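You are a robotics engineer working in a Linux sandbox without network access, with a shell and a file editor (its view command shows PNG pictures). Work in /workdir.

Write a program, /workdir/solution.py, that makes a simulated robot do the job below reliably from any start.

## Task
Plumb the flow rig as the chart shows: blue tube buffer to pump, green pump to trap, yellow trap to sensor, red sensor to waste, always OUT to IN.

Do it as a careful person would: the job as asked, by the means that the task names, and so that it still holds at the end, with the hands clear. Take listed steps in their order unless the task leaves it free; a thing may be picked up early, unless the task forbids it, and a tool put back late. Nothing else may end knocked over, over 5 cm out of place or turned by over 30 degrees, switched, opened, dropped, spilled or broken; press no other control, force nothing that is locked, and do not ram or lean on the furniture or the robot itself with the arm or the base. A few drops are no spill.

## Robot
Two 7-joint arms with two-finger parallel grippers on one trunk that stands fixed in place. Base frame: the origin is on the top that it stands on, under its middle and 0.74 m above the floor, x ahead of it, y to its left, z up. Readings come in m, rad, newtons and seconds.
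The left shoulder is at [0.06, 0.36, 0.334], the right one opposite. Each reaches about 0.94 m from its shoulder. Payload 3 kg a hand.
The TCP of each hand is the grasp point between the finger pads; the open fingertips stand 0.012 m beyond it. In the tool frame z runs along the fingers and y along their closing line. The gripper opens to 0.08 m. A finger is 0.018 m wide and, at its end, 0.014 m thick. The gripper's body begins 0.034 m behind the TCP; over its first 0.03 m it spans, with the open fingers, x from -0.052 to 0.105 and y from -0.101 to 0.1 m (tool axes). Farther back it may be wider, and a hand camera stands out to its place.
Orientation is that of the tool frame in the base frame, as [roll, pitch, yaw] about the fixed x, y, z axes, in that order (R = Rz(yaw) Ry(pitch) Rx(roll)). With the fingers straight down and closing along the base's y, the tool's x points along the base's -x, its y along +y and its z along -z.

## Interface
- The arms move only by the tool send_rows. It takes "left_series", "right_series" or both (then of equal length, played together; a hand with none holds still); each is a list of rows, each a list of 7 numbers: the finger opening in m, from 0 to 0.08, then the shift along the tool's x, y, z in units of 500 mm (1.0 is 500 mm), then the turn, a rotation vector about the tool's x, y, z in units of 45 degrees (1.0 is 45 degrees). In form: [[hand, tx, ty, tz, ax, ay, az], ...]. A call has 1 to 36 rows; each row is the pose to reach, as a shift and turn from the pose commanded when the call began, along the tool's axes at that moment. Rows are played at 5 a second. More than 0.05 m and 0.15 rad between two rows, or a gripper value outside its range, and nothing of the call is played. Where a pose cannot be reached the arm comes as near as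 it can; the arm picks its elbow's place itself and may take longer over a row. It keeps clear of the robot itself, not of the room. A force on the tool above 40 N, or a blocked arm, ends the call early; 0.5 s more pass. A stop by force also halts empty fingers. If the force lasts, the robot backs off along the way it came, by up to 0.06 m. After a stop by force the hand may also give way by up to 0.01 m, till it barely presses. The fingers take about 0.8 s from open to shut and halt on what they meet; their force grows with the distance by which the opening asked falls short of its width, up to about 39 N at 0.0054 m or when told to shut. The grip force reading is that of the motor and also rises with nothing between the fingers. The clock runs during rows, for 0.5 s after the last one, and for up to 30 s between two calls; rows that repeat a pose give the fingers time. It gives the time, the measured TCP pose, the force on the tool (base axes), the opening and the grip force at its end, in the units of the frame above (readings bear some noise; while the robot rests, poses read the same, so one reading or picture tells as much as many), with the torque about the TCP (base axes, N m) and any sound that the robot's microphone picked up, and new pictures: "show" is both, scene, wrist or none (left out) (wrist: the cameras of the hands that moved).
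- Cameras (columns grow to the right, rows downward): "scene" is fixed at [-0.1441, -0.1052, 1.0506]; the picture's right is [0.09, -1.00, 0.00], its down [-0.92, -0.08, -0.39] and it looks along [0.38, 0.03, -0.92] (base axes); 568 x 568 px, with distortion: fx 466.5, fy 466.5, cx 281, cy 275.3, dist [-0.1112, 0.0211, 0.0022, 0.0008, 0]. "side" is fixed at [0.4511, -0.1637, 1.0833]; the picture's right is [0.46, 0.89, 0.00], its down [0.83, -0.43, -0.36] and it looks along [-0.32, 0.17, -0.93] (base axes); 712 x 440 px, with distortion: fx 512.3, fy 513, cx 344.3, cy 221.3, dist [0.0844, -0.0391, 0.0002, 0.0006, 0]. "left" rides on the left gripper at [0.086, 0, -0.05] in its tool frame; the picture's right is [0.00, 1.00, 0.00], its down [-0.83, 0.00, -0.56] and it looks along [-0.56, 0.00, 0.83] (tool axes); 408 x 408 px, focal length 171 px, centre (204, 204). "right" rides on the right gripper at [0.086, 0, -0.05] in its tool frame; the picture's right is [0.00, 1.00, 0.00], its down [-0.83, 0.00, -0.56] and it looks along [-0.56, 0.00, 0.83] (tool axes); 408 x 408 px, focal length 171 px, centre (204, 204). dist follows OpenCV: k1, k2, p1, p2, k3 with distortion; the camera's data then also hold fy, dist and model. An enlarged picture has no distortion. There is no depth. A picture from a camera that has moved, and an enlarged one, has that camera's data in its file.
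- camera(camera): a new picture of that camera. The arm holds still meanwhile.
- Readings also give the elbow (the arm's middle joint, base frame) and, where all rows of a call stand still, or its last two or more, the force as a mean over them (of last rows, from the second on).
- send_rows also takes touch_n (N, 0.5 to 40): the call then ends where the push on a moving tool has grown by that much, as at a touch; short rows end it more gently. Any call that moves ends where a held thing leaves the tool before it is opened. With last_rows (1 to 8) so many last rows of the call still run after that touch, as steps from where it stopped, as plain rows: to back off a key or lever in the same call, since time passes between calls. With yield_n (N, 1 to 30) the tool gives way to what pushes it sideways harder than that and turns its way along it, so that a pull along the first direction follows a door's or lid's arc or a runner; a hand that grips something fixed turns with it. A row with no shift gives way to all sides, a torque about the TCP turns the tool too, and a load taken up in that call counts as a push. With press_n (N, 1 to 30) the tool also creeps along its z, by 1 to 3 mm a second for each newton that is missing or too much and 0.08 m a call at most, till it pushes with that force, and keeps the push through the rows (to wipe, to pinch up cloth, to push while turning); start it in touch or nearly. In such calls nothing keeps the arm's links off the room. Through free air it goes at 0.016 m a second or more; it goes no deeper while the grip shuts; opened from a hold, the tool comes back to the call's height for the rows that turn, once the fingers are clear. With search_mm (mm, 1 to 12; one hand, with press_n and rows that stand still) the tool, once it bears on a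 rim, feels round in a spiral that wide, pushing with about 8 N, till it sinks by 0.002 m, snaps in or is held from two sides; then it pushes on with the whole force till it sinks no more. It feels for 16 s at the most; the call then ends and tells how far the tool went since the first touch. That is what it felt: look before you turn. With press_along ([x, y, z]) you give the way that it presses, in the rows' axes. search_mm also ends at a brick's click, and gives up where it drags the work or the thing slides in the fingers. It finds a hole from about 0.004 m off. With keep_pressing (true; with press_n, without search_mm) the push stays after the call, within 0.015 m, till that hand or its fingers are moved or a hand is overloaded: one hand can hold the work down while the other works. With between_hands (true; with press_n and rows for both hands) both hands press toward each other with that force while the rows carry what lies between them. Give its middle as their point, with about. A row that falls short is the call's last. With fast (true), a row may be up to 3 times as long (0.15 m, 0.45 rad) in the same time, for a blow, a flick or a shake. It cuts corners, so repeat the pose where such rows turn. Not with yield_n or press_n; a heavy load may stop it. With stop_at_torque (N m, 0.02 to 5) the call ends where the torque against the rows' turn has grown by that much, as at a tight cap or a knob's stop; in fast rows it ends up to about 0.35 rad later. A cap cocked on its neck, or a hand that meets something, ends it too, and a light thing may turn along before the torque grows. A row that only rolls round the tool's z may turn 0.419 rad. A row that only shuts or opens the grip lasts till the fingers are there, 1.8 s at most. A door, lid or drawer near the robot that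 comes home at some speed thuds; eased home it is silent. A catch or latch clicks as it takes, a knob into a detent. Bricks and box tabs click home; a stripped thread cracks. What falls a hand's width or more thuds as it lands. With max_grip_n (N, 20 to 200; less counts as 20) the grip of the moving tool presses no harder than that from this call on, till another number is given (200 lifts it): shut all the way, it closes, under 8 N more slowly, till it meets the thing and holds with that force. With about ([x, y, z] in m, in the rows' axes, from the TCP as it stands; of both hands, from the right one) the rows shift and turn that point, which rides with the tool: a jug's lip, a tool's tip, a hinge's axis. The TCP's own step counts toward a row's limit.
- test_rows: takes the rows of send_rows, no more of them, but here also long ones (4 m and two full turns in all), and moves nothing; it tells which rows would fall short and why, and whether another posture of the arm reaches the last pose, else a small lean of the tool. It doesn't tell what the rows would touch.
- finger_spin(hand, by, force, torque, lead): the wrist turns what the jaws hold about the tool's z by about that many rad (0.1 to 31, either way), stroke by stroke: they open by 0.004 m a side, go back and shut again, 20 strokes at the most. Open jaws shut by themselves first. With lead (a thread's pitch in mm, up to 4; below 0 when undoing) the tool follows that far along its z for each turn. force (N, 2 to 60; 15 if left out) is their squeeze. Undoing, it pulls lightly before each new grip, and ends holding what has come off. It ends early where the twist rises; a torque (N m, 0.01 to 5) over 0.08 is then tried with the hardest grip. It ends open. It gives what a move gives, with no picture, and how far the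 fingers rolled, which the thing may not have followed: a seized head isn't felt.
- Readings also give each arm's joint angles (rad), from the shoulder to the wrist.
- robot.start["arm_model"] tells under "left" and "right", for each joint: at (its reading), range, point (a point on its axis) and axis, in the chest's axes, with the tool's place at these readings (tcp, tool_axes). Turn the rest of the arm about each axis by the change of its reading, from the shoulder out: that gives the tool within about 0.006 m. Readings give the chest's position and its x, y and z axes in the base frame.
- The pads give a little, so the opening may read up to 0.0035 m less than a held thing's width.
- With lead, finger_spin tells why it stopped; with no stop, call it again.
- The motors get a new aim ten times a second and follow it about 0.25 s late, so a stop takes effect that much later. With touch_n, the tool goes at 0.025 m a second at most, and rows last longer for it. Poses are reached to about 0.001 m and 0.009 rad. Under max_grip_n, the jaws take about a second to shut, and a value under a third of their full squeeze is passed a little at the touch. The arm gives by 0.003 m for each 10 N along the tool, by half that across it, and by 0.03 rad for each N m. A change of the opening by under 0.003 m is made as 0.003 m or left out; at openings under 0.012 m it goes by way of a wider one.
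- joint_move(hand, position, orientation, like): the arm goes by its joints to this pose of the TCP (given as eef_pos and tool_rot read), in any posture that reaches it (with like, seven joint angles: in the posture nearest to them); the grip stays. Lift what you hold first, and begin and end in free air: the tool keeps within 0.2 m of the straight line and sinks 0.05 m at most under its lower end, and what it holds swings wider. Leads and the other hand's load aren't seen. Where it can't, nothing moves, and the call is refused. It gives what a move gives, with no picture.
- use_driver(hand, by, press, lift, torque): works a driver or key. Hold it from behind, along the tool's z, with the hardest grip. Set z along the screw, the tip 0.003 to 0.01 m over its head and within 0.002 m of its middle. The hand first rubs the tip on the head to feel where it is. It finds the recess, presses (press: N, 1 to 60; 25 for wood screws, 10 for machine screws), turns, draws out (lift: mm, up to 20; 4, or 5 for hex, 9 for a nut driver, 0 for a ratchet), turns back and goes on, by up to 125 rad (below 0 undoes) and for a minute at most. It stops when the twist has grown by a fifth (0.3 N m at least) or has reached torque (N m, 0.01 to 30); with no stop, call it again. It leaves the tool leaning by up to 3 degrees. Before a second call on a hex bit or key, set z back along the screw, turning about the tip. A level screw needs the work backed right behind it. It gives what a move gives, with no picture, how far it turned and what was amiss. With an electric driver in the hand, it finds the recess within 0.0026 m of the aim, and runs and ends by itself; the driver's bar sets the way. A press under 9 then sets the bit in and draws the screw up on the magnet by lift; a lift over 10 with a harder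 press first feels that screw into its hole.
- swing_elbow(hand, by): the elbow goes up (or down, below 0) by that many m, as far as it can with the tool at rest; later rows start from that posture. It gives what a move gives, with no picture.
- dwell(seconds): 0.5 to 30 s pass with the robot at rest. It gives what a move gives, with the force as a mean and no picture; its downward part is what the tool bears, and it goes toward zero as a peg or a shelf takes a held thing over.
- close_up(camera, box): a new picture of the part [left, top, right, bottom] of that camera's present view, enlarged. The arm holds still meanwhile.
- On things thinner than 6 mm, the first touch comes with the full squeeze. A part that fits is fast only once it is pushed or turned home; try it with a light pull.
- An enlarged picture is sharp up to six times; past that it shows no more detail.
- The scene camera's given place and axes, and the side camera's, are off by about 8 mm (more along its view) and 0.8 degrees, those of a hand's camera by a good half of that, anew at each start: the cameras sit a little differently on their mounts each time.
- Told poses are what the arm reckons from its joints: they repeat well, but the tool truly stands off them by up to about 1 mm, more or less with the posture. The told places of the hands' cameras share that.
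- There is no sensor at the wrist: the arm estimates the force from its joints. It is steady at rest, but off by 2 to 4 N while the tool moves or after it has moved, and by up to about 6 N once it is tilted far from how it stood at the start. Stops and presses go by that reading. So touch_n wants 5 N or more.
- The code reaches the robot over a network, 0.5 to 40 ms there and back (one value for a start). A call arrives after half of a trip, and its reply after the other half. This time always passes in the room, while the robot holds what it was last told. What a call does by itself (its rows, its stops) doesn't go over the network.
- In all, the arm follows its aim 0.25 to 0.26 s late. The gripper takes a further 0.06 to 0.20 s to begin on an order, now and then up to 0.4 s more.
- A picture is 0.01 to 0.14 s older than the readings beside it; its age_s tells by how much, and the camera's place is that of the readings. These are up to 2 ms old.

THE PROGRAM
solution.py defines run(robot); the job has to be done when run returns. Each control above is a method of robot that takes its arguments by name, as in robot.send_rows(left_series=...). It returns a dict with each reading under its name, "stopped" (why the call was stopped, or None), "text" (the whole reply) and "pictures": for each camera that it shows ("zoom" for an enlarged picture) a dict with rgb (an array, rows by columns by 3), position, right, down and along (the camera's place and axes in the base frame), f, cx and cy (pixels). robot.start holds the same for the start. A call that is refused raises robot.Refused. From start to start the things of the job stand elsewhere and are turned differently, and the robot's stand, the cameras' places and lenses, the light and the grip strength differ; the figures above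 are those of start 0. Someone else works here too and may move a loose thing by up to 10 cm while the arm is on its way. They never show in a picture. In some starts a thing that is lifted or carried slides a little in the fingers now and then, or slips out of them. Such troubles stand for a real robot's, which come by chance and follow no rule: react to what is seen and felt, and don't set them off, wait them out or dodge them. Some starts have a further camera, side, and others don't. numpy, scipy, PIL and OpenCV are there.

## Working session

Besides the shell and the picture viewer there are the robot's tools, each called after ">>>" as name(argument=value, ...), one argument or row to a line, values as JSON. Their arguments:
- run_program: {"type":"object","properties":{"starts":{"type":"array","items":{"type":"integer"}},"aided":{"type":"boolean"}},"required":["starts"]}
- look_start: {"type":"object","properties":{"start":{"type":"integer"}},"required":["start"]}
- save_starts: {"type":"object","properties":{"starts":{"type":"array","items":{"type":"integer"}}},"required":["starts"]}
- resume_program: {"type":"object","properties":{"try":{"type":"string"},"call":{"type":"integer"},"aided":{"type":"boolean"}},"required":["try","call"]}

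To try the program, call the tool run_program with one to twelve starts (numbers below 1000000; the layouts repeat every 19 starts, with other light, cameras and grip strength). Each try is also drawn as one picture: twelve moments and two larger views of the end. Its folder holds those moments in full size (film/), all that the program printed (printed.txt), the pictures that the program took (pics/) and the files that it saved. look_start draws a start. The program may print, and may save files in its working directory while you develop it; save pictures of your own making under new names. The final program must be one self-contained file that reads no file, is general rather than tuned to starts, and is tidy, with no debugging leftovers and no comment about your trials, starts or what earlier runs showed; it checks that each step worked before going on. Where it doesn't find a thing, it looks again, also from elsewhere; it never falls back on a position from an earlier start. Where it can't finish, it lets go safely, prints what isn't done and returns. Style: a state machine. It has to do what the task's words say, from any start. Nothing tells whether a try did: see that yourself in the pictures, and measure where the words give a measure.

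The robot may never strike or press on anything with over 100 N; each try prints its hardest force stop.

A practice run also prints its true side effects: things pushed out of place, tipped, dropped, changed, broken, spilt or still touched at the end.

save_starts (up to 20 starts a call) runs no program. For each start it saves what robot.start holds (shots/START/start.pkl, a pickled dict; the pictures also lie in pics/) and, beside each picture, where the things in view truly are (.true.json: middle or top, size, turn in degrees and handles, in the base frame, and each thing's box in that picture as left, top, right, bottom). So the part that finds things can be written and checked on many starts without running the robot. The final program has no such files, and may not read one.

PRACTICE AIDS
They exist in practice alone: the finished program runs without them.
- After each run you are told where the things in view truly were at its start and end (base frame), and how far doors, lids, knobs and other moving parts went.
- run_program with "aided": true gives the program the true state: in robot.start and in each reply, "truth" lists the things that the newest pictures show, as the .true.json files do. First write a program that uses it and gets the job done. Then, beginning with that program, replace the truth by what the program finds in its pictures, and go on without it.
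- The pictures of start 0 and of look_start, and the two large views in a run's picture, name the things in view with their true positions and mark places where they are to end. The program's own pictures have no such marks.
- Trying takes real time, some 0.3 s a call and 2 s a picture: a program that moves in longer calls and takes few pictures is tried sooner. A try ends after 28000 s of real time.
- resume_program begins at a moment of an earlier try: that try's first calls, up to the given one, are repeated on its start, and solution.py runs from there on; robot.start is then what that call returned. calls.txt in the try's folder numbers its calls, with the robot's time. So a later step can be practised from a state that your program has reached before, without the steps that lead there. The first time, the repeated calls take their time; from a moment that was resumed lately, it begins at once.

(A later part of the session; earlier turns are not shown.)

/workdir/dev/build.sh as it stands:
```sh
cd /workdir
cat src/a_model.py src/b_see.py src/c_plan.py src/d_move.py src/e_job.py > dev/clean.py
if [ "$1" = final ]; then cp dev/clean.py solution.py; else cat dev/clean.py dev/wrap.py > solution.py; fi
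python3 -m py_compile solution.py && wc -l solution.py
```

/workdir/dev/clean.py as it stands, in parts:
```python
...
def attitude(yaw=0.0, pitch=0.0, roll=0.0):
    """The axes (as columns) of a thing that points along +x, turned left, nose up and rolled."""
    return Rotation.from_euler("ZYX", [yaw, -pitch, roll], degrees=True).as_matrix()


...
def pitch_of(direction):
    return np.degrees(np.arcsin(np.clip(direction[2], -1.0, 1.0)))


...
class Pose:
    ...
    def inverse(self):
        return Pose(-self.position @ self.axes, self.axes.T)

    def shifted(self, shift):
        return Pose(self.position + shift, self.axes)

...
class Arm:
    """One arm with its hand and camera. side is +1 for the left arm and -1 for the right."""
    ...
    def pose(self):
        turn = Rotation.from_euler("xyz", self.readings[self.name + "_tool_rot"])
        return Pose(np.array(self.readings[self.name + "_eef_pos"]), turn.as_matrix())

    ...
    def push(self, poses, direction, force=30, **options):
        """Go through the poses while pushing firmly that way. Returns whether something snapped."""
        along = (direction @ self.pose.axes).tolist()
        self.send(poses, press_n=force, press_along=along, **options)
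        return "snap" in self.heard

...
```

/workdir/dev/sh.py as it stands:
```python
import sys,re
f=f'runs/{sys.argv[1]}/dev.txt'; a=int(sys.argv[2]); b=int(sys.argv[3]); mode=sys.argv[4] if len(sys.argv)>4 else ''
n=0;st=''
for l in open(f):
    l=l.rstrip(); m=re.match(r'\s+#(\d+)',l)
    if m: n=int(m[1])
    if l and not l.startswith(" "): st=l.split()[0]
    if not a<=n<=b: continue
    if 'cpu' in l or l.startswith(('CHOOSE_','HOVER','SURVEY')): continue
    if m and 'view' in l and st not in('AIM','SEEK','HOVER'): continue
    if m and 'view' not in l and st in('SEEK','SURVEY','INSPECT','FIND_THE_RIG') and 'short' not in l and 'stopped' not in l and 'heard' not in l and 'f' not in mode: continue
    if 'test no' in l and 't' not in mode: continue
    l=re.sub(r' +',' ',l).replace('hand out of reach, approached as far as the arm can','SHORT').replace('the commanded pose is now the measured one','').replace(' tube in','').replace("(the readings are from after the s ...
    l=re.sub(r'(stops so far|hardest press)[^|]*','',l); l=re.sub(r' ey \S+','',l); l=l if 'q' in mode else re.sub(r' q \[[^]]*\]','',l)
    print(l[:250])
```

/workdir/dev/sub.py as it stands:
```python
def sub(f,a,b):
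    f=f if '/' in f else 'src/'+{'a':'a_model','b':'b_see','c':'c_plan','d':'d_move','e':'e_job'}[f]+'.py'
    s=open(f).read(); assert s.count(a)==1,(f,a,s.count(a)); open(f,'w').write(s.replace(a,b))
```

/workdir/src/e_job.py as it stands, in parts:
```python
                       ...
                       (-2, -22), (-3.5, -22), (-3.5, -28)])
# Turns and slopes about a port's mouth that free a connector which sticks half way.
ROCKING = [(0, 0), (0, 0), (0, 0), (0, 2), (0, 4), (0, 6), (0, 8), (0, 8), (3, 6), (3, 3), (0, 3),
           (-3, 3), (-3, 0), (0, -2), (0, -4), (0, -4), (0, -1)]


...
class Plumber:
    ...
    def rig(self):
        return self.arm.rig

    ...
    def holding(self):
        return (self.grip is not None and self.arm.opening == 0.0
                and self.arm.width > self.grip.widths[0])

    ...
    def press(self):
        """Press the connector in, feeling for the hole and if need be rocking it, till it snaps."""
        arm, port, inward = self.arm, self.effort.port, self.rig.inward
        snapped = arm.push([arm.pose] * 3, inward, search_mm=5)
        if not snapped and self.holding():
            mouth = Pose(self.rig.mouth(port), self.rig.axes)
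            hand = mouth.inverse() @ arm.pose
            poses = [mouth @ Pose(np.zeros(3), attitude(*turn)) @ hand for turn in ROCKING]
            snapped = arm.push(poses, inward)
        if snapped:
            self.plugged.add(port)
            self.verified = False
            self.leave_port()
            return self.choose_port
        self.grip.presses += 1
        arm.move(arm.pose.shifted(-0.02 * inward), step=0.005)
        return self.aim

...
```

```bash
cd /workdir && python3 dev/sh.py 043_start2000 176 187 q | cut -c1-330; grep -h "^    #18[1-4] " runs/043_start2000/dev.txt | cut -c1-520; python3 - <<'E'
import glob,re
import numpy as np
for f in sorted(glob.glob('runs/03[3-9]*/dev.txt')+glob.glob('runs/04*/dev.txt')):
    st='';prev='';g='';held=''
    for l in open(f):
        if l[0]!=' ': st=l.strip(); first=True
        if l.lstrip().startswith('#') and ' p [' in l:
            if st.startswith('PRESS blue tube in BUFF') and 'press_n' in l:
                w=re.search(r'touch: (\[[^]]*\])',l)
                print(f.split('/')[1][:14].ljust(14),'1' if first else '2',prev.split(' p ')[1].split(' F')[0],'->',l.split(' p ')[1].split(' F')[0],re.search(r'q (\[[^]]*\])',l)[1][:16],round(float(l.split()[1])-float(prev.split()[1]),1),w and w[1],'snap' in l)
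                first=False
            prev=l
E
```

```text
 #176 214.2 r p [ 0.1982 -0.057 0.0396] [-4.1 26.1 0. ] F [1.4, -0.1, -1.3] w 0.0118 q [-0.6 -0.6 2.1 2.9 -0. -0.1 1.7]
CARRY blue BUFFER OUT right
 #178 218.1 r p [0.2404 0.2243 0.0551] [-0. 27.9 0.1] F [1.1, 0.1, 0.3] w 0.0118 q [-1.1 -0.8 2.4 2. 0. 0.4 1.5]
AIM blue BUFFER OUT right
 #179 view 34
 held (array([0.1, 0.8, 0.4]), 2) true (array([ 0.3, -0.3, 0.6]), 2)
 #181 220.8 r p [0.2481 0.2244 0.056 ] [-0.5 27.9 0.1] F [1.0, 0.2, -1.7] w 0.0118 q [-1.1 -0.8 2.4 2. 0. 0.4 1.5]
PRESS blue BUFFER OUT right
 #182 229.2 r P p [0.258 0.2237 0.0597] [ 1.5 27. -0.6] F [1.7, -0.4, -0.8] w 0.012 q [-1.1 -0.8 2.4 2. 0. 0.4 1.4] the right went: [0.0036, -0.0005, 0.0039] | stopped in row 3 (right hand): it sank and bears again, or is held from two sides; 
 #183 231.2 r P p [0.2661 0.2242 0.058 ] [ 0.8 31.5 -0.7] F [-2.9, 0.9, -5.0] w 0.012 q [-1.1 -0.9 2.4 2. 0. 0.4 1.5] the right forearm leant on something, up to 53 N | heard: snap | | | stopped in row 8 (right hand): the arm was blocked (forearm on 
 #184 233.1 r p [0.266 0.2244 0.0582] [ 0.7 31.4 -0.6] F [-1.4, 0.7, -0.1] w 0.032 q [-1.1 -0.9 2.4 2. 0. 0.4 1.5] the right forearm leant on something, up to 13 N | | 
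 #185 235.2 r p [0.2454 0.224 0.0786] [ 1.2 31.4 -0.6] F [-0.3, -0.7, -1.4] w 0.032 q [-1. -0.8 2.4 2. -0.1 0.4 1.6] the right forearm leant on something, up to 12 N | | 
SEEK blue PUMP IN right
    #181 220.8 send r  p [0.2481 0.2244 0.056 ] [-0.5 27.9  0.1] F [1.0, 0.2, -1.7] w 0.0118 q [-1.1 -0.8  2.4  2.   0.   0.4  1.5] ey -0.0949 
    #182 229.2 send r ['press_n'] p [0.258  0.2237 0.0597] [ 1.5 27.  -0.6] F [1.7, -0.4, -0.8] w 0.012 q [-1.1 -0.8  2.4  2.   0.   0.4  1.4] ey -0.0951 the right tool went since the first touch: [0.0036, -0.0005, 0.0039] | stopped in row 3 (right hand): it sank and bears again, or is held from two sides; the commanded pose is now the measured one
    #183 231.2 send r ['press_n'] p [0.2661 0.2242 0.058 ] [ 0.8 31.5 -0.7] F [-2.9, 0.9, -5.0] w 0.012 q [-1.1 -0.9  2.4  2.   0.   0.4  1.5] ey -0.091 the right forearm leant on something, up to 53 N | heard: snap | hardest press of base, trunk or arm so far: 46 N | stops so far: 1 | stopped in row 8 (right hand): the arm was blocked (forearm on the robot's body); the commanded pose is now the measured one
    #184 233.1 send r  p [0.266  0.2244 0.0582] [ 0.7 31.4 -0.6] F [-1.4, 0.7, -0.1] w 0.032 q [-1.1 -0.9  2.4  2.   0.   0.4  1.5] ey -0.091 the right forearm leant on something, up to 13 N | hardest press of base, trunk or arm so far: 46 N | stops so far: 1
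035_start0     1 [0.2519 0.2238 0.0539] [-0.3 27.7  0. ] -> [0.2636 0.2236 0.0556] [ 0.1 25.5 -0.7] [-1.2 -0.8  2.5  3.3 [0.0092, -0.0002, 0.0011] True
035_start1     1 [0.243  0.223  0.0555] [-0.  36.2  0.2] -> [0.2601 0.2239 0.0577] [ 1.6 33.  -0.9] [-1.2 -0.8  2.5  9.0 [0.0082, 0.0001, 0.0014] True
036_start14    1 [0.2463 0.2243 0.0553] [ 0.2 28.1  0.1] -> [0.2666 0.2243 0.0562] [ 0.7 23.4 -1.3] [ 1.8  0.7 -0.5  7.4 [0.0131, 0.0002, 0.0009] True
036_start16    1 [0.2484 0.2237 0.0548] [ 0.1 29.8  0.1] -> [0.2628 0.2239 0.055 ] [ 0.5 27.1 -0.2] [ 2.   0.8 -0.7  4.9 [0.0074, -0.0001, 0.0011] True
036_start2     1 [0.2447 0.2241 0.0538] [ 0.1 34.9  0.2] -> [0.2597 0.2244 0.055 ] [ 0.5 32.5 -0.6] [ 2.   0.8 -0.7  3.9 [0.0084, -0.0001, 0.0011] True
036_start2     1 [0.2471 0.2247 0.0543] [ 0.5 30.4  0. ] -> [0.2615 0.2242 0.0559] [ 0.9 28.1 -0.6] [ 2.   0.8 -0.7  3.4 [0.0087, -0.0002, 0.0012] True
036_start3     1 [0.2472 0.2705 0.0539] [-8.4 25.9 24.6] -> [0.262  0.2706 0.0558] [-7.2 24.  24.3] [-1.3 -0.8  2.6  3.5 [0.0084, -0.0002, 0.0011] True
036_start5     1 [0.2451 0.2245 0.0567] [-0.  25.8 -0.1] -> [0.2627 0.2233 0.056 ] [ 0.4 23.5 -1.1] [-1.2 -0.8  2.5  3.5 [0.0096, -0.0003, 0.0003] True
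036_start6     1 [0.245  0.2247 0.0579] [ 0.6 24.5  0.2] -> [0.2645 0.2239 0.0581] [ 0.4 21.  -0.3] [-1.2 -0.8  2.4  6.8 [0.0137, -0.0006, 0.0003] False
036_start6     2 [0.2645 0.2239 0.0581] [ 0.4 21.  -0.3] -> [0.2666 0.2243 0.058 ] [ 0.4 25.8 -0.5] [-1.1 -0.8  2.4  2.0 None False
036_start6     1 [0.2455 0.225  0.063 ] [ 0.3 27.9 -0.2] -> [0.2671 0.2241 0.063 ] [ 0.2 23.5 -0.2] [-1.2 -0.8  2.5  6.8 [0.0064, -0.0014, 0.0003] False
036_start6     2 [0.2671 0.2241 0.063 ] [ 0.2 23.5 -0.2] -> [0.2671 0.2258 0.0625] [ 0.5 23.2 -0.1] [-1.2 -0.8  2.5  3.9 None False
036_start6     1 [0.2481 0.2242 0.0549] [ 0.1 27.9  0.2] -> [0.263  0.2241 0.0555] [ 0.6 24.7 -0.7] [ 1.7  0.7 -0.4  9.5 [0.0089, 0.0, 0.0006] True
037_start10    1 [0.2477 0.2241 0.0555] [ 0.1 26.5  0.2] -> [0.2627 0.2241 0.0575] [ 0.8 23.1 -1. ] [-1.2 -0.8  2.5  8.7 [0.0076, 0.0001, 0.0023] True
037_start11    1 [0.2478 0.2241 0.0534] [ 0.  27.9  0.1] -> [0.2655 0.2236 0.0561] [ 0.8 24.7 -0.7] [ 1.8  0.7 -0.5  7.1 [0.0105, -0.0003, 0.0022] True
037_start14    1 [0.2487 0.2244 0.0556] [ 0.2 27.8 -0.1] -> [0.2648 0.2245 0.0563] [ 0.9 25.2 -1.2] [ 1.8  0.7 -0.5  4.0 [0.0097, 0.0, 0.0008] True
037_start2     1 [0.2469 0.224  0.0552] [ 0.3 28.2 -0. ] -> [0.2627 0.2242 0.056 ] [ 0.8 25.4 -0.6] [ 1.9  0.7 -0.6  4.1 [0.0079, 0.0002, 0.0011] True
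037_start5     1 [0.2475 0.224  0.0553] [-0.3 27.9  0.1] -> [0.2631 0.2234 0.0555] [ 0.2 24.6 -0.9] [-1.2 -0.8  2.5  4.1 [0.0094, -0.0002, 0.0009] True
037_start9     1 [0.2452 0.2257 0.0549] [-0.2 23.9 -0.1] -> [0.2617 0.2245 0.0558] [ 0.1 21.4 -1.2] [-1.3 -0.7  2.6  3.7 [0.0101, -0.0002, 0.0012] True
038_start12    1 [0.2472 0.2238 0.0544] [ 0.1 28.   0.3] -> [0.2666 0.2239 0.0552] [-0.1 23.5 -0.4] [ 1.8  0.7 -0.5  9.3 [0.0122, 0.0002, 0.0005] True
038_start13    1 [0.248  0.2248 0.0566] [ 0.2 27.6 -0.4] -> [0.2632 0.2245 0.0565] [ 0.6 24.8 -1.3] [-1.2 -0.8  2.5  4.1 [0.009, 0.0001, 0.0006] True
038_start15    1 [0.2472 0.2251 0.0547] [-0.3 27.9 -0.2] -> [0.2629 0.2246 0.0561] [ 0.5 25.5 -0.5] [-1.2 -0.8  2.5  5.3 [0.0084, -0.0004, 0.0014] True
038_start17    1 [0.2485 0.2236 0.0541] [ 0.  28.1  0.2] -> [0.2669 0.2238 0.0557] [ 0.4 24.9 -0.7] [-1.2 -0.8  2.5  4.2 [0.0135, 0.0001, 0.0008] True
038_start18    1 [0.2487 0.2251 0.0561] [-0.  28.4  0.3] -> [0.2641 0.2242 0.0565] [ 0.5 25.8 -0.5] [ 1.8  0.7 -0.5  3.5 [0.0086, -0.0002, 0.001] True
038_start4     1 [0.245  0.2246 0.0552] [-0.4 23.8  0.1] -> [0.2603 0.2242 0.0561] [ 0.1 21.4 -0.8] [ 1.8  0.7 -0.5  3.9 [0.0085, -0.0002, 0.0011] True
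038_start7     1 [0.2473 0.2239 0.0546] [-0.2 27.9  0.3] -> [0.2635 0.2239 0.0567] [ 0.  24.7 -0.5] [ 1.9  0.7 -0.6  4.2 [0.0089, 0.0001, 0.0015] True
038_start8     1 [0.2421 0.2245 0.0536] [ 0.2 40.  -0.1] -> [0.257  0.2239 0.0553] [-0.  37.8 -0.2] [ 2.   0.8 -0.7  4.4 [0.0101, -0.0009, 0.002] True
042_start106   1 [0.2479 0.2242 0.0542] [ 0.  27.7  0.2] -> [0.2622 0.2243 0.0554] [ 0.1 25.5 -0.6] [ 1.9  0.7 -0.6  4.6 [0.0073, -0.0002, 0.0011] True
042_start16    1 [0.2489 0.224  0.0547] [-0.3 30.4  0.1] -> [0.2623 0.2239 0.0552] [ 0.2 27.8  0.1] [ 2.   0.8 -0.7  4.8 [0.0071, -0.0004, 0.0011] True
042_start21    1 [0.2479 0.2242 0.0551] [-0.5 28.3 -0.2] -> [0.2633 0.2242 0.0563] [ 0.1 24.9 -0.8] [ 1.8  0.7 -0.5  4.4 [0.0084, -0.0001, 0.001] True
042_start22    1 [0.245  0.269  0.0545] [-4.7 27.3 17.1] -> [0.2668 0.2702 0.0552] [-4.4 23.8 16.8] [-1.3 -0.8  2.6  4.5 [0.0117, 0.0006, 0.0007] True
042_start24    1 [0.2479 0.2245 0.0552] [-0.2 28.1  0.2] -> [0.2676 0.224  0.0565] [ 0.2 25.1 -0.7] [-1.2 -0.8  2.5  3.8 [0.0139, -0.0002, 0.0009] True
042_start37    1 [0.249  0.2226 0.0538] [-0.3 28.1  0.1] -> [0.2627 0.2236 0.0555] [-0.1 25.6 -0.2] [ 1.8  0.7 -0.5  3.9 [0.0079, 0.0002, 0.0011] True
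042_start4     1 [0.2445 0.2255 0.0551] [ 0.  23.8 -0. ] -> [0.2611 0.2241 0.056 ] [ 0.1 21.  -0.8] [ 1.7  0.7 -0.4  3.7 [0.0113, -0.0003, 0.0014] True
042_start41    1 [0.2475 0.2716 0.0546] [-4.6 27.2 17.1] -> [0.262  0.2704 0.0553] [-3.6 25.5 16.2] [-1.2 -0.8  2.5  3.5 [0.0081, -0.0001, 0.0006] True
042_start56    1 [0.2472 0.2232 0.0555] [-0.8 28.   0.3] -> [0.2618 0.2237 0.0562] [-0.2 25.7 -0.1] [ 1.8  0.7 -0.5  4.2 [0.0077, -0.0001, 0.001] True
042_start6     1 [0.2479 0.2244 0.0537] [ 0.3 27.8 -0.2] -> [0.2665 0.2242 0.0549] [ 0.7 24.2 -0.7] [-1.3 -0.7  2.5  4.9 [0.0128, 0.0, 0.001] True
042_start68    1 [0.2482 0.2236 0.0549] [-0.1 27.9 -0.5] -> [0.2671 0.224  0.0559] [ 0.1 23.4 -0.9] [ 1.8  0.7 -0.5  5.0 [0.0114, 0.0, 0.0008] True
042_start87    1 [0.2479 0.2246 0.0545] [ 0.  27.8  0. ] -> [0.2582 0.2233 0.0592] [ 1.8 26.3 -0.8] [ 1.9  0.7 -0.6  8.3 [0.0032, -0.0006, 0.0044] False
042_start87    2 [0.2582 0.2233 0.0592] [ 1.8 26.3 -0.8] -> [0.2641 0.2239 0.0581] [ 2.3 24.5 -1.1] [ 1.8  0.7 -0.5  3.9 None True
043_start2000  1 [0.2481 0.2244 0.056 ] [-0.5 27.9  0.1] -> [0.258  0.2237 0.0597] [ 1.5 27.  -0.6] [-1.1 -0.8  2.4  8.4 [0.0036, -0.0005, 0.0039] False
043_start2000  2 [0.258  0.2237 0.0597] [ 1.5 27.  -0.6] -> [0.2661 0.2242 0.058 ] [ 0.8 31.5 -0.7] [-1.1 -0.9  2.4  2.0 None True
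043_start2001  1 [0.2482 0.2231 0.0551] [ 0.1 27.8 -0.3] -> [0.2601 0.2235 0.059 ] [ 1.8 26.8 -0.5] [-1.2 -0.8  2.5  9.7 [0.0044, -0.0005, 0.0035] False
043_start2001  2 [0.2601 0.2235 0.059 ] [ 1.8 26.8 -0.5] -> [0.2658 0.2236 0.0568] [ 2.4 31.2 -1.2] [-1.1 -0.8  2.4  1.9 None True
043_start2002  1 [0.2466 0.2249 0.056 ] [ 0.1 27.8 -0.1] -> [0.2668 0.2238 0.058 ] [ 0.7 24.2 -0.5] [ 1.9  0.8 -0.6  9.9 [0.0128, -0.0003, 0.0021] True
043_start2003  1 [0.2427 0.2235 0.0548] [-0.1 39.8 -0.1] -> [0.2549 0.2232 0.0591] [ 0.5 39.6 -0.3] [ 2.   0.8 -0.7  17.3 [0.0058, -0.0009, 0.0043] False
043_start2003  2 [0.2549 0.2232 0.0591] [ 0.5 39.6 -0.3] -> [0.2624 0.2237 0.057 ] [ 0.7 44.1 -0.1] [ 2.1  0.8 -0.7  1.9 None True
043_start2004  1 [0.2416 0.2254 0.0557] [-0.2 23.7 -0.1] -> [0.2617 0.2239 0.058 ] [ 0.4 18.4 -1.2] [-1.3 -0.7  2.6  4.7 [0.0131, -0.0002, 0.0021] True
043_start2005  1 [0.2493 0.2227 0.0548] [-0.4 27.9 -0. ] -> [0.2626 0.2239 0.0563] [ 0.4 25.8 -0.5] [-1.1 -0.8  2.4  3.8 [0.0078, 0.0, 0.0009] True
043_start2006  1 [0.2467 0.2251 0.0542] [ 0.1 30.2 -0.2] -> [0.2611 0.2243 0.0549] [ 0.2 27.7 -0.7] [ 1.9  0.8 -0.6  3.5 [0.0089, -0.0003, 0.0014] True
043_start2007  1 [0.2487 0.224  0.0553] [-0.4 28.   0.1] -> [0.2592 0.2234 0.0599] [-0.3 26.8 -0.2] [ 1.9  0.7 -0.6  17.4 [0.0043, -0.0008, 0.0044] False
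043_start2007  2 [0.2592 0.2234 0.0599] [-0.3 26.8 -0.2] -> [0.2667 0.2239 0.0636] [ 0.  25.2 -0.2] [ 1.8  0.7 -0.6  3.9 None False
043_start2007  1 [0.2476 0.2242 0.0564] [ 0.1 28.  -0.4] -> [0.2637 0.2239 0.0564] [ 0.3 24.8 -0.8] [ 1.8  0.7 -0.5  5.2 [0.0087, -0.0003, 0.0006] True
043_start2008  1 [0.2473 0.2245 0.0556] [ 0.3 27.8  0.1] -> [0.2624 0.2242 0.0567] [ 0.3 25.3 -0.5] [-1.2 -0.8  2.5  4.5 [0.0077, 0.0001, 0.0011] True
043_start2009  1 [0.2474 0.224  0.055 ] [ 0.1 28.5 -0.3] -> [0.2659 0.224  0.0558] [ 1.5 25.1 -0.9] [ 1.8  0.7 -0.6  9.5 [0.0115, -0.0001, 0.0007] True
043_start2010  1 [0.2485 0.2246 0.0563] [ 0.2 27.9  0.1] -> [0.2624 0.2231 0.0552] [ 0.5 25.2 -1. ] [-1.2 -0.8  2.5  5.0 [0.0102, -0.0019, -0.001] True
043_start2011  1 [0.247  0.2237 0.0549] [ 0.  28.7  0.1] -> [0.2632 0.2238 0.0557] [ 1.2 25.1 -1.2] [ 1.9  0.8 -0.6  8.4 [0.0084, -0.0001, 0.0005] True
```

```bash
cd /workdir && cat dev/x_link.py | head -20; for r in 043_start2000 043_start2001 043_start2003 043_start2007 043_start2008 042_start87 042_start37 038_start7 038_start4 038_start15 037_start14; do echo $r; grep -B2 "press_n" runs/$r/dev.txt | awk '/press_n/ && !/snap/ && prev ~ /^PRESS/ {print prev, $1, $4, $(NF>0?0:0)} {prev=$0}' | cut -c1-260; done
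cat > dev/x_press.py <<'E'

np.set_printoptions(precision=4, suppress=True, linewidth=200)
def run(robot):
    readings = dict(robot.start)
    name = min(("left", "right"), key=lambda n: readings[n + "_eef_pos"][2])
    arm = Arm(robot, readings, name, 1 if name == "left" else -1)
    arm.opening = 0.0
    inward = np.array([1.0, 0, 0])
    start = arm.pose
    def show(tag):
        ex = [l for l in readings['text'].split('\n') if not l.startswith(("left_", "right_", "chest", "time_s", "head"))]
        print(tag, readings['time_s'], arm.pose.position - start.position, round(pitch_of(-arm.pose.axes[:, 0]), 1), readings[name + '_elbow'], ' | '.join(ex)[:260])
    print(readings['time_s'], readings[name + '_elbow'])
    s = arm.push([arm.pose] * 3, inward, search_mm=SEARCH); show('search')
    if not s:
        ahead = (arm.pose.position - start.position) @ inward
        centre = Pose(start.position + ahead * inward, arm.pose.axes)
        s = arm.push([centre.shifted([0, y * 0.001, z * 0.001]) for y, z in WIG], inward); show('wiggle')
SEARCH = 2
WIG = [(0, 0)] * 5 + [(0, -1), (0, -2), (0, -2), (1, -1), (1, 1), (0, 2), (0, 2), (-1, 1), (-1, -1), (0, 0)]
E
cat dev/clean.py dev/x_press.py > solution.py
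```

```text
def run(robot):
    readings = dict(robot.start)
    arm = Arm(robot, readings, "left", 1)
    arm.opening = 0.032
    r = robot.close_up(camera="left", box=[104, 154, 304, 354])
    cv2.imwrite("x_0.png", np.ascontiguousarray(r["pictures"]["zoom"]["rgb"][::-1, ::-1, ::-1]))
    start = arm.pose
    for k in range(1, 7):
        r = arm.send([arm.pose.drawn_back(0.002)] * 3)
        print(np.round((arm.pose.position - start.position) * 1000, 1), r["left_contact_force"], r["left_ft_torque"], r["stopped"])
043_start2000
PRESS blue tube in BUFFER OUT right #182 r     #182 229.2 send r ['press_n'] p [0.258  0.2237 0.0597] [ 1.5 27.  -0.6] F [1.7, -0.4, -0.8] w 0.012 q [-1.1 -0.8  2.4  2.   0.   0.4  1.4] ey -0.0951 the right tool went since the first touch: [0.0036, -0.0005, 0.
043_start2001
PRESS blue tube in BUFFER OUT right #160 r     #160 212.9 send r ['press_n'] p [0.2601 0.2235 0.059 ] [ 1.8 26.8 -0.5] F [-0.8, 0.1, 1.0] w 0.012 q [-1.2 -0.8  2.5  2.  -0.   0.4  1.5] ey -0.0951 the right tool went since the first touch: [0.0044, -0.0005, 0.0
043_start2003
PRESS blue tube in BUFFER OUT right #134 r     #134 193.2 send r ['press_n'] p [0.2549 0.2232 0.0591] [ 0.5 39.6 -0.3] F [-13.6, -1.4, 2.6] w 0.0121 q [ 2.   0.8 -0.7  2.  -0.5  0.5  1.9] ey -0.094 the right tool went since the first touch: [0.0058, -0.0009, 0
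043_start2007
PRESS blue tube in BUFFER OUT right #157 r     #157 215.8 send r ['press_n'] p [0.2592 0.2234 0.0599] [-0.3 26.8 -0.2] F [-5.2, 6.3, -6.0] w 0.0121 q [ 1.9  0.7 -0.6  2.  -0.2  0.4  1.6] ey -0.0979 the right tool went since the first touch: [0.0043, -0.0008, 0
043_start2008
PRESS green tube in TRAP IN right #237 r     #237 343.7 send r ['press_n'] p [0.2609 0.1383 0.0575] [-0.4 13.3 -0.9] F [0.5, -1.0, -0.2] w 0.0116 q [ 1.6  0.5 -0.4  2.3 -0.2  0.3  1.4] ey -0.142 the right tool went since the first touch: [0.0062, 0.0002, 0.002
042_start87
PRESS blue tube in BUFFER OUT right #158 r     #158 180.8 send r ['press_n'] p [0.2582 0.2233 0.0592] [ 1.8 26.3 -0.8] F [-1.2, -0.4, -0.8] w 0.0117 q [ 1.9  0.7 -0.6  2.  -0.2  0.4  1.6] ey -0.098 the right tool went since the first touch: [0.0032, -0.0006, 0
042_start37
PRESS yellow tube in TRAP OUT right #656 r     #656 989.7 send r ['press_n'] p [0.2579 0.0854 0.0585] [ 0.1 11.8 -0.4] F [0.6, -0.1, -1.1] w 0.0116 q [ 1.1  0.4  0.   2.4 -0.7  0.3  1.8] ey -0.189 the right tool went since the first touch: [0.004, -0.0003, 0.0
038_start7
PRESS green tube in TRAP IN right #238 r     #238 336.7 send r ['press_n'] p [0.2591 0.1371 0.0577] [ 1.3 13.5 -0.4] F [0.1, 0.6, 0.6] w 0.0117 q [ 1.5  0.5 -0.3  2.3 -0.2  0.3  1.5] ey -0.1461 the right tool went since the first touch: [0.0041, -0.0007, 0.003
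PRESS yellow tube in TRAP OUT right #319 r     #319 468.3 send r ['press_n'] p [0.2562 0.0859 0.0499] [-0.1 26.3 -0. ] F [-0.6, 1.0, 0.6] w 0.0117 q [ 1.9  0.5 -0.7  2.4 -0.7  0.2  2. ] ey -0.1451 the right tool went since the first touch: [0.0033, 0.0, -0.001
038_start4
PRESS red tube in SENSOR OUT left #460 l     #460 705.2 send l ['press_n'] p [ 0.2599 -0.1368  0.0557] [-2.2  9.   0.1] F [-3.4, 0.7, 1.0] w 0.0117 q [ 1.7  0.5 -0.4  2.3  0.2  0.3  1.1] ey 0.1381 the left tool went since the first touch: [0.0102, 0.0006, 0.00
PRESS red tube in SENSOR OUT left #466 l     #466 719.9 send l ['press_n'] p [ 0.2657 -0.1375  0.0548] [-1.3  8.9  0.8] F [-4.2, 1.8, -0.4] w 0.0117 q [ 1.7  0.5 -0.4  2.3  0.2  0.4  1.1] ey 0.1359 the left tool went since the first touch: [0.0062, 0.0001, 0.0
038_start15
PRESS red tube in WASTE IN left #375 l     #375 599.0 send l ['press_n'] p [ 0.2548 -0.2235  0.0575] [ 0.5 25.1 -1.5] F [-7.7, -1.1, -0.3] w 0.0116 q [ 1.6  0.6 -0.4  2.  -0.5  0.4  1.8] ey 0.107 the left tool went since the first touch: [0.0065, 0.0004, 0.000
037_start14
PRESS green tube in TRAP IN right #225 r     #225 310.9 send r ['press_n'] p [0.2647 0.1385 0.0516] [-0.   7.9 -0.3] F [3.3, -0.5, -0.2] w 0.0117 q [-1.2 -0.6  2.4  2.2  0.6  0.4  0.8] ey -0.1182 the right tool went since the first touch: [0.016, 0.0003, -0.00
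PRESS red tube in SENSOR OUT left #501 l     #501 738.7 send l ['press_n'] p [ 0.2645 -0.1389  0.0526] [1.7 7.4 0.2] F [2.5, 1.5, -0.8] w 0.0117 q [ 1.3  0.5 -0.1  2.3 -0.2  0.4  1.4] ey 0.152 the left tool went since the first touch: [0.0134, -0.0007, -0.0012
```

>>> resume_program(
  try="043_start2000",
  call=181,
  aided=true,
)

```text
start 2000: the program ran to its end; ended at 225 s after 1 calls; force stops 0; side effects: rig blue tube a is still touched; picture: runs/044_start2000/film.png
truly, at the start (base frame, m): yellow tube middle [0.088, 0.118, 0.004]; yellow connector middle [0.179, 0.173, 0.007], turned -73.0 degrees; yellow connector middle [0.195, 0.126, 0.007], turned -73.0 degrees; red tube middle [0.162, 0.117, 0.003]; red connector middle [0.242, 0.188, 0.007], turned -62.0 degrees; red connector middle [0.265, 0.143, 0.007], turned -62.0 degrees; blue tube middle [0.111, -0.078, 0.003]; blue connector middle [0.216, -0.059, 0.007], turned -94.0 degrees; blue connector middle [0.213, -0.109, 0.007], turned -94.0 degrees; green tube middle [0.058, -0.185, 0.003]; green connector middle [0.145, -0.123, 0.007], turned -68.0 degrees; green connector middle [0.164, -0.169, 0.007], turned -68.0 degrees; plumbing chart middle [0.532, -0.052, 0.133], turned -91.0 degrees
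truly, at the end (base frame, m): yellow tube middle [0.374, -0.415, 0.004]; yellow connector middle [0.414, -0.509, 0.009], turned -177.0 degrees; yellow connector middle [0.343, -0.526, 0.007], turned 176.0 degrees; red tube middle [0.385, 0.418, 0.005]; red connector middle [0.39, 0.527, 0.007], turned -13.0 degrees; red connector middle [0.414, 0.507, 0.009], turned 1.0 degrees; blue tube middle [0.149, 0.192, 0.015]; blue connector middle [0.269, 0.224, 0.047], turned -90.0 degrees; blue connector middle [0.202, 0.079, 0.007], turned -135.0 degrees; green tube middle [0.058, -0.185, 0.003]; green connector middle [0.145, -0.123, 0.007], turned -68.0 degrees; green connector middle [0.164, -0.169, 0.007], turned -68.0 degrees; plumbing chart middle [0.532, -0.052, 0.133], turned -91.0 degrees
220.8 [-0.0161, -0.0951, 0.5091]
search 225.1 [ 0.0187 -0.0003  0.0019] 24.4 [0.0068, -0.093, 0.514] right joints allow a turn about the tool's z of: [0.698, -5.411] | the right tool went since the first touch: [0.0125, 0.0, 0.0018] | heard: snap | stopped in row 3 (right hand): it sank and bears again, or is held from two sides; the commanded pose is now the
```

>>> resume_program(
  try="043_start2001",
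  call=159,
  aided=true,
)

```text
start 2001: the program ran to its end; ended at 208 s after 1 calls; force stops 0; side effects: rig blue tube a is still touched; picture: runs/045_start2001/film.png
truly, at the start (base frame, m): yellow tube middle [0.084, 0.117, 0.004]; yellow connector middle [0.157, 0.195, 0.007], turned -57.0 degrees; yellow connector middle [0.185, 0.154, 0.007], turned -59.0 degrees; red tube middle [0.101, 0.074, 0.004]; red connector middle [0.216, 0.074, 0.007], turned -99.0 degrees; red connector middle [0.187, 0.024, 0.007], turned -99.0 degrees; blue tube middle [0.076, -0.106, 0.003]; blue connector middle [0.179, -0.079, 0.007], turned -89.0 degrees; blue connector middle [0.18, -0.129, 0.007], turned -89.0 degrees; green tube middle [0.146, -0.151, 0.003]; green connector middle [0.255, -0.138, 0.007], turned -124.0 degrees; green connector middle [0.228, -0.179, 0.007], turned -124.0 degrees; plumbing chart middle [0.519, 0.09, 0.133], turned -94.0 degrees
truly, at the end (base frame, m): yellow tube middle [0.449, -0.396, 0.005]; yellow connector middle [0.559, -0.463, 0.007], turned -134.0 degrees; yellow connector middle [0.409, -0.509, 0.009], turned -178.0 degrees; red tube middle [0.395, 0.412, 0.007]; red connector middle [0.417, 0.505, 0.009], turned -171.0 degrees; red connector middle [0.399, 0.52, 0.007], turned 165.0 degrees; blue tube middle [0.148, 0.196, 0.015]; blue connector middle [0.269, 0.224, 0.047], turned -90.0 degrees; blue connector middle [0.197, 0.082, 0.007], turned -137.0 degrees; green tube middle [0.146, -0.151, 0.003]; green connector middle [0.255, -0.138, 0.007], turned -124.0 degrees; green connector middle [0.228, -0.179, 0.007], turned -124.0 degrees; plumbing chart middle [0.519, 0.09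, 0.133], turned -94.0 degrees
203.2 [-0.0049, -0.096, 0.5141]
search 208.1 [0.0188 0.0005 0.0008] 23.2 [0.0219, -0.0939, 0.5189] right joints allow a turn about the tool's z of: [0.698, -5.411] | the right tool went since the first touch: [0.0114, 0.0001, 0.0007] | heard: snap | stopped in row 3 (right hand): it sank and bears again, or is held from two sides; the commanded pose is now
```

>>> resume_program(
  try="043_start2003",
  call=133,
  aided=true,
)

```text
start 2003: the program ran to its end; ended at 180 s after 1 calls; force stops 0; side effects: rig blue tube a is still touched; picture: runs/046_start2003/film.png
truly, at the start (base frame, m): yellow tube middle [-0.003, 0.181, 0.003]; yellow connector middle [0.104, 0.18, 0.007], turned -104.0 degrees; yellow connector middle [0.092, 0.131, 0.007], turned -104.0 degrees; red tube middle [0.118, 0.076, 0.003]; red connector middle [0.217, 0.116, 0.007], turned -81.0 degrees; red connector middle [0.225, 0.067, 0.007], turned -81.0 degrees; blue tube middle [0.156, 0.001, 0.003]; blue connector middle [0.262, -0.002, 0.007], turned -105.0 degrees; blue connector middle [0.249, -0.05, 0.007], turned -105.0 degrees; green tube middle [0.052, -0.141, 0.003]; green connector middle [0.159, -0.136, 0.007], turned -101.0 degrees; green connector middle [0.149, -0.185, 0.007], turned -101.0 degrees; plumbing chart middle [0.516, -0.032, 0.133], turned -93.0 degrees
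truly, at the end (base frame, m): yellow tube middle [0.389, -0.407, 0.003]; yellow connector middle [0.41, -0.518, 0.007], turned 174.0 degrees; yellow connector middle [0.307, -0.491, 0.007], turned 148.0 degrees; red tube middle [0.396, 0.414, 0.005]; red connector middle [0.377, 0.521, 0.007], turned -1.0 degrees; red connector middle [0.414, 0.51, 0.01], turned 6.0 degrees; blue tube middle [0.16, 0.158, 0.015]; blue connector middle [0.269, 0.224, 0.047], turned -90.0 degrees; blue connector middle [0.221, 0.03, 0.007], turned -141.0 degrees; green tube middle [0.052, -0.141, 0.003]; plumbing chart middle [0.516, -0.032, 0.133], turned -93.0 degrees
175.9 [-0.0181, -0.0949, 0.5079]
search 180.4 [0.023  0.0006 0.0012] 36.0 [0.0089, -0.092, 0.514] right joints allow a turn about the tool's z of: [0.349, -0.524] | the right tool went since the first touch: [0.0163, -0.0002, 0.0014] | heard: snap | stopped in row 3 (right hand): it sank and bears again, or is held from two sides; the commanded pose is now
```

>>> resume_program(
  try="043_start2007",
  call=156,
  aided=true,
)

```text
start 2007: the program ran to its end; ended at 214 s after 1 calls; force stops 0; side effects: rig blue tube a is still touched; picture: runs/047_start2007/film.png
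truly, at the start (base frame, m): yellow tube middle [0.109, 0.169, 0.003]; yellow connector middle [0.215, 0.185, 0.007], turned -95.0 degrees; yellow connector middle [0.21, 0.135, 0.007], turned -95.0 degrees; red tube middle [0.14, 0.003, 0.003]; red connector middle [0.217, 0.077, 0.007], turned -60.0 degrees; red connector middle [0.242, 0.033, 0.007], turned -60.0 degrees; blue tube middle [0.079, -0.122, 0.003]; blue connector middle [0.154, -0.046, 0.007], turned -58.0 degrees; blue connector middle [0.18, -0.088, 0.007], turned -58.0 degrees; green tube middle [0.135, -0.218, 0.003]; green connector middle [0.24, -0.234, 0.007], turned -112.0 degrees; green connector middle [0.221, -0.281, 0.007], turned -112.0 degrees; plumbing chart middle [0.514, 0.0, 0.133], turned -87.0 degrees
truly, at the end (base frame, m): yellow tube middle [0.393, -0.413, 0.005]; yellow connector middle [0.414, -0.508, 0.009], turned 175.0 degrees; yellow connector middle [0.384, -0.522, 0.007], turned -174.0 degrees; red tube middle [0.38, 0.414, 0.006]; red connector middle [0.336, 0.521, 0.007], turned 10.0 degrees; red connector middle [0.414, 0.508, 0.01], turned 4.0 degrees; blue tube middle [0.151, 0.16, 0.015]; blue connector middle [0.269, 0.224, 0.047], turned -90.0 degrees; blue connector middle [0.187, 0.018, 0.007], turned -154.0 degrees; green tube middle [0.135, -0.218, 0.003]; green connector middle [0.24, -0.234, 0.007], turned -112.0 degrees; plumbing chart middle [0.514, 0.0, 0.133], turned -87.0 degrees
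198.4 [0.0109, -0.0971, 0.521]
search 213.8 [0.0153 0.0003 0.0011] 25.1 [0.0318, -0.0949, 0.5231] right joints allow a turn about the tool's z of: [0.698, -5.76] | the right tool went since the first touch: [0.0092, 0.0002, 0.0009] | heard: snap | stopped in row 3 (right hand): it sank and bears again, or is held from two sides; the commanded pose is now t
```

>>> resume_program(
  try="038_start7",
  call=318,
  aided=true,
)

```text
start 7: the program ran to its end; ended at 469 s after 1 calls; force stops 0; side effects: rig yellow tube a is still touched; picture: runs/048_start7/film.png
truly, at the start (base frame, m): yellow tube middle [0.083, 0.178, 0.003]; yellow connector middle [0.189, 0.176, 0.007], turned -105.0 degrees; yellow connector middle [0.177, 0.128, 0.007], turned -105.0 degrees; red tube middle [0.061, 0.094, 0.003]; red connector middle [0.167, 0.081, 0.007], turned -110.0 degrees; red connector middle [0.149, 0.035, 0.007], turned -111.0 degrees; blue tube middle [0.135, 0.02, 0.003]; blue connector middle [0.239, 0.041, 0.007], turned -92.0 degrees; blue connector middle [0.237, -0.009, 0.007], turned -92.0 degrees; green tube middle [0.131, -0.12, 0.003]; green connector middle [0.228, -0.165, 0.007], turned -128.0 degrees; green connector middle [0.197, -0.204, 0.007], turned -128.0 degrees; plumbing chart middle [0.513, 0.035, 0.133], turned -92.0 degrees
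truly, at the end (base frame, m): yellow tube middle [0.159, 0.012, 0.013]; yellow connector middle [0.269, 0.086, 0.048], turned -89.0 degrees; yellow connector middle [0.204, -0.13, 0.007], turned -150.0 degrees; red tube middle [0.374, 0.431, 0.003]; red connector middle [0.373, 0.543, 0.007], turned -12.0 degrees; red connector middle [0.418, 0.52, 0.007], turned -7.0 degrees; blue tube middle [0.18, 0.126, 0.024]; blue connector middle [0.269, 0.224, 0.047], turned -90.0 degrees; blue connector middle [0.269, 0.026, 0.047], turned -90.0 degrees; green tube middle [0.175, 0.056, 0.026]; green connector middle [0.269, 0.138, 0.047], turned -89.0 degrees; green connector middle [0.269, -0.026, 0.047], turned -90.0 degrees; plumbing chart middle [0.513, 0.035, 0.133], turned -92.0 degrees
460.4 [0.0362, -0.148, 0.5808]
search 468.9 [ 0.0137 -0.001   0.0025] 24.4 [0.0529, -0.15, 0.5841] right joints allow a turn about the tool's z of: [1.047, -5.934] | the right tool went since the first touch: [0.0074, -0.0005, 0.0023] | heard: snap | stopped in row 3 (right hand): it sank and bears again, or is held from two sides; the commanded pose is now
```

>>> resume_program(
  try="038_start4",
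  call=459,
  aided=true,
)

```text
start 4: the program ran to its end; ended at 709 s after 2 calls; force stops 0; side effects: rig red tube a is still touched; rig yellow tube is still touched; picture: runs/049_start4/film.png
truly, at the start (base frame, m): yellow tube middle [0.156, 0.175, 0.003]; yellow connector middle [0.259, 0.204, 0.007], turned -88.0 degrees; yellow connector middle [0.261, 0.154, 0.007], turned -88.0 degrees; red tube middle [0.122, -0.02, 0.003]; red connector middle [0.193, 0.059, 0.007], turned -55.0 degrees; red connector middle [0.221, 0.018, 0.007], turned -55.0 degrees; blue tube middle [0.071, -0.113, 0.003]; blue connector middle [0.17, -0.073, 0.007], turned -81.0 degrees; blue connector middle [0.177, -0.122, 0.007], turned -81.0 degrees; green tube middle [0.066, -0.188, 0.003]; green connector middle [0.17, -0.166, 0.007], turned -92.0 degrees; green connector middle [0.169, -0.216, 0.007], turned -92.0 degrees; plumbing chart middle [0.52, 0.038, 0.133], turned -90.0 degrees
truly, at the end (base frame, m): yellow tube middle [0.25, -0.047, 0.055]; yellow connector middle [0.269, 0.086, 0.047], turned -88.0 degrees; yellow connector middle [0.268, -0.088, 0.047], turned -84.0 degrees; red tube middle [0.17, -0.184, 0.021]; red connector middle [0.267, -0.137, 0.046], turned -93.0 degrees; red connector middle [0.269, -0.224, 0.047], turned -90.0 degrees; blue tube middle [0.18, 0.125, 0.025]; blue connector middle [0.269, 0.224, 0.047], turned -90.0 degrees; blue connector middle [0.269, 0.026, 0.047], turned -90.0 degrees; green tube middle [0.175, 0.055, 0.025]; green connector middle [0.269, 0.138, 0.047], turned -89.0 degrees; green connector middle [0.269, -0.026, 0.047], turned -90.0 degrees; plumbing chart middle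 [0.52, 0.038, 0.133], turned -90.0 degrees
698.1 [0.034, 0.133, 0.568]
search 705.1 [0.0159 0.0009 0.0015] 9.1 [0.0681, 0.1379, 0.5729] left joints allow a turn about the tool's z of: [5.585, -1.396] | the left tool went since the first touch: [0.0101, 0.0007, 0.0014] | stopped in row 3 (left hand): it sank and bears again, or is held from two sides; the commanded pose is now the measured one
wiggle 708.6 [ 0.0203  0.0005 -0.0001] 8.4 [0.073, 0.136, 0.5722] left joints allow a turn about the tool's z of: [5.585, -1.396]
```

>>> resume_program(
  try="037_start14",
  call=224,
  aided=true,
)

```text
start 14: the program ran to its end; ended at 320 s after 2 calls; force stops 0; side effects: rig green tube a is still touched; picture: runs/050_start14/film.png
truly, at the start (base frame, m): yellow tube middle [0.08, 0.19, 0.004]; yellow connector middle [0.175, 0.243, 0.007], turned -72.0 degrees; yellow connector middle [0.182, 0.199, 0.007], turned -70.0 degrees; red tube middle [0.123, 0.137, 0.004]; red connector middle [0.223, 0.161, 0.007], turned -95.0 degrees; red connector middle [0.23, 0.109, 0.007], turned -91.0 degrees; blue tube middle [0.067, -0.118, 0.003]; blue connector middle [0.151, -0.053, 0.007], turned -66.0 degrees; blue connector middle [0.171, -0.099, 0.007], turned -66.0 degrees; green tube middle [0.137, -0.152, 0.003]; green connector middle [0.239, -0.11, 0.007], turned -95.0 degrees; green connector middle [0.235, -0.16, 0.007], turned -95.0 degrees; plumbing chart middle [0.507, -0.003, 0.133], turned -91.0 degrees
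truly, at the end (base frame, m): yellow tube middle [0.385, -0.403, 0.003]; yellow connector middle [0.487, -0.454, 0.007], turned -131.0 degrees; yellow connector middle [0.406, -0.515, 0.007], turned -152.0 degrees; red tube middle [0.398, 0.412, 0.006]; red connector middle [0.413, 0.51, 0.009], turned -171.0 degrees; red connector middle [0.38, 0.519, 0.007], turned 177.0 degrees; blue tube middle [0.18, 0.125, 0.025]; blue connector middle [0.269, 0.224, 0.047], turned -90.0 degrees; blue connector middle [0.269, 0.026, 0.047], turned -90.0 degrees; green tube middle [0.164, 0.056, 0.014]; green connector middle [0.269, 0.138, 0.047], turned -90.0 degrees; green connector middle [0.221, -0.071, 0.007], turned -157.0 degrees; plumbing chart middle [0.507, -0.003, 0.133], turned -91.0 degrees
299.3 [-0.0219, -0.1242, 0.544]
search 316.8 [0.0112 0.0001 0.0016] 14.4 [-0.022, -0.1199, 0.54] right joints allow a turn about the tool's z of: [0.349, -5.236] | the right tool went since the first touch: [0.005, -0.0002, 0.0014]
wiggle 320.3 [0.0231 0.0004 0.0025] 13.9 [-0.0129, -0.1182, 0.5411] right joints allow a turn about the tool's z of: [0.524, -5.236] | heard: snap
```

```bash
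cd /workdir && cat > /tmp/p.py <<'E'
exec(open('dev/sub.py').read())
sub('e','''# Turns and slopes about a port's mouth that free a connector which sticks half way.
ROCKING = [(0, 0), (0, 0), (0, 0), (0, 2), (0, 4), (0, 6), (0, 8), (0, 8), (3, 6), (3, 3), (0, 3),
           (-3, 3), (-3, 0), (0, -2), (0, -4), (0, -4), (0, -1)]
''','''# Shifts along the panel (mm, sideways and upward) that free a connector which sticks half way.
WIGGLE = [(0, 0)] * 5 + [(0, -1), (0, -2), (0, -2), (1, -1), (1, 1), (0, 2), (0, 2), (-1, 1),
                         (-1, -1), (0, 0)]
''')
sub('e','''        """Press the connector in, feeling for the hole and if need be rocking it, till it snaps."""
        arm, port, inward = self.arm, self.effort.port, self.rig.inward
        snapped = arm.push([arm.pose] * 3, inward, search_mm=5)
        if not snapped and self.holding():
            mouth = Pose(self.rig.mouth(port), self.rig.axes)
            hand = mouth.inverse() @ arm.pose
            poses = [mouth @ Pose(np.zeros(3), attitude(*turn)) @ hand for turn in ROCKING]
            snapped = arm.push(poses, inward)
''','''        """Press the connector in till it snaps, feeling for the hole and if need be wiggling it.

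        The search starts narrow, as a wide one cocks a nose that is already in the hole."""
        arm, port, inward = self.arm, self.effort.port, self.rig.inward
        aimed = arm.pose.position
        snapped = arm.push([arm.pose] * 3, inward, search_mm=2.0 + 1.5 * self.grip.presses)
        if not snapped and self.holding():
            off_line = ((arm.pose.position - aimed) @ self.rig.axes)[1:]
            shifts = (0.001 * np.array(WIGGLE) - off_line) @ self.rig.axes[:, 1:].T
            snapped = arm.push([arm.pose.shifted(shift) for shift in shifts], inward)
''')
E
python3 /tmp/p.py && sh dev/build.sh; python3 dev/sh.py 043_start2004 88 95 qt | cut -c1-300; grep -l "found no way" runs/0[34]*/dev.txt
```

```text
1978 solution.py
 #88 107.4 l T p [0.1656 0.0457 0.0156] [-37.8 13.1 0. ] F [0.6, -0.4, -1.7] w 0.0207 q [-0. 0.6 1. 2.7 -2. 0.6 2.1]
 #89 108.5 l p [0.1656 0.0457 0.0156] [-37.8 13.1 0. ] F [0.5, -0.5, -1.6] w 0.0114 q [-0. 0.6 1. 2.7 -2. 0.6 2.1]
 #90 109.8 l p [0.1616 0.0487 0.0405] [-37.8 13.1 0. ] F [0.4, -0.4, -2.7] w 0.0114 q [-0.1 0.5 1.1 2.8 -1.9 0.5 2. ]
STOW red WASTE IN left
 test no: row 1 (row 1: the arm would meet the robot's body; short by 0.006 m and 0.0 rad; another posture of th
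 #93 115.3 l p [0.2706 0.0501 0.3599] [-0.3 -5.1 -0.1] F [0.8, -1.1, -2.9] w 0.0114 q [-1.1 0.9 2.3 2.5 -0.6 1.4 1.5]
 SETBACK it found no way there; nothing moved
RECOVER red WASTE IN left
 #94 122.5 l p [ 0.2408 -0.2002 0.1207] [ 0.4 10. -0.1] F [1.2, -0.4, 0.1] w 0.0114 q [-0.9 -0.7 2.2 2.1 0.6 0.7 0.9]
 #95 127.1 l T p [ 0.2416 -0.201 0.0321] [ 0.6 10.5 -0.3] F [-0.2, 0.6, -1.6] w 0.0114 q [-1.1 -0.8 2.4 2. 0.7 0.5 0.9] stopped in row 20 (left hand): the force on the tool changed by as much as was asked; the commanded pose now lies on the row's lin
runs/036_start6/dev.txt
runs/037_start9/dev.txt
runs/043_start2004/dev.txt
```

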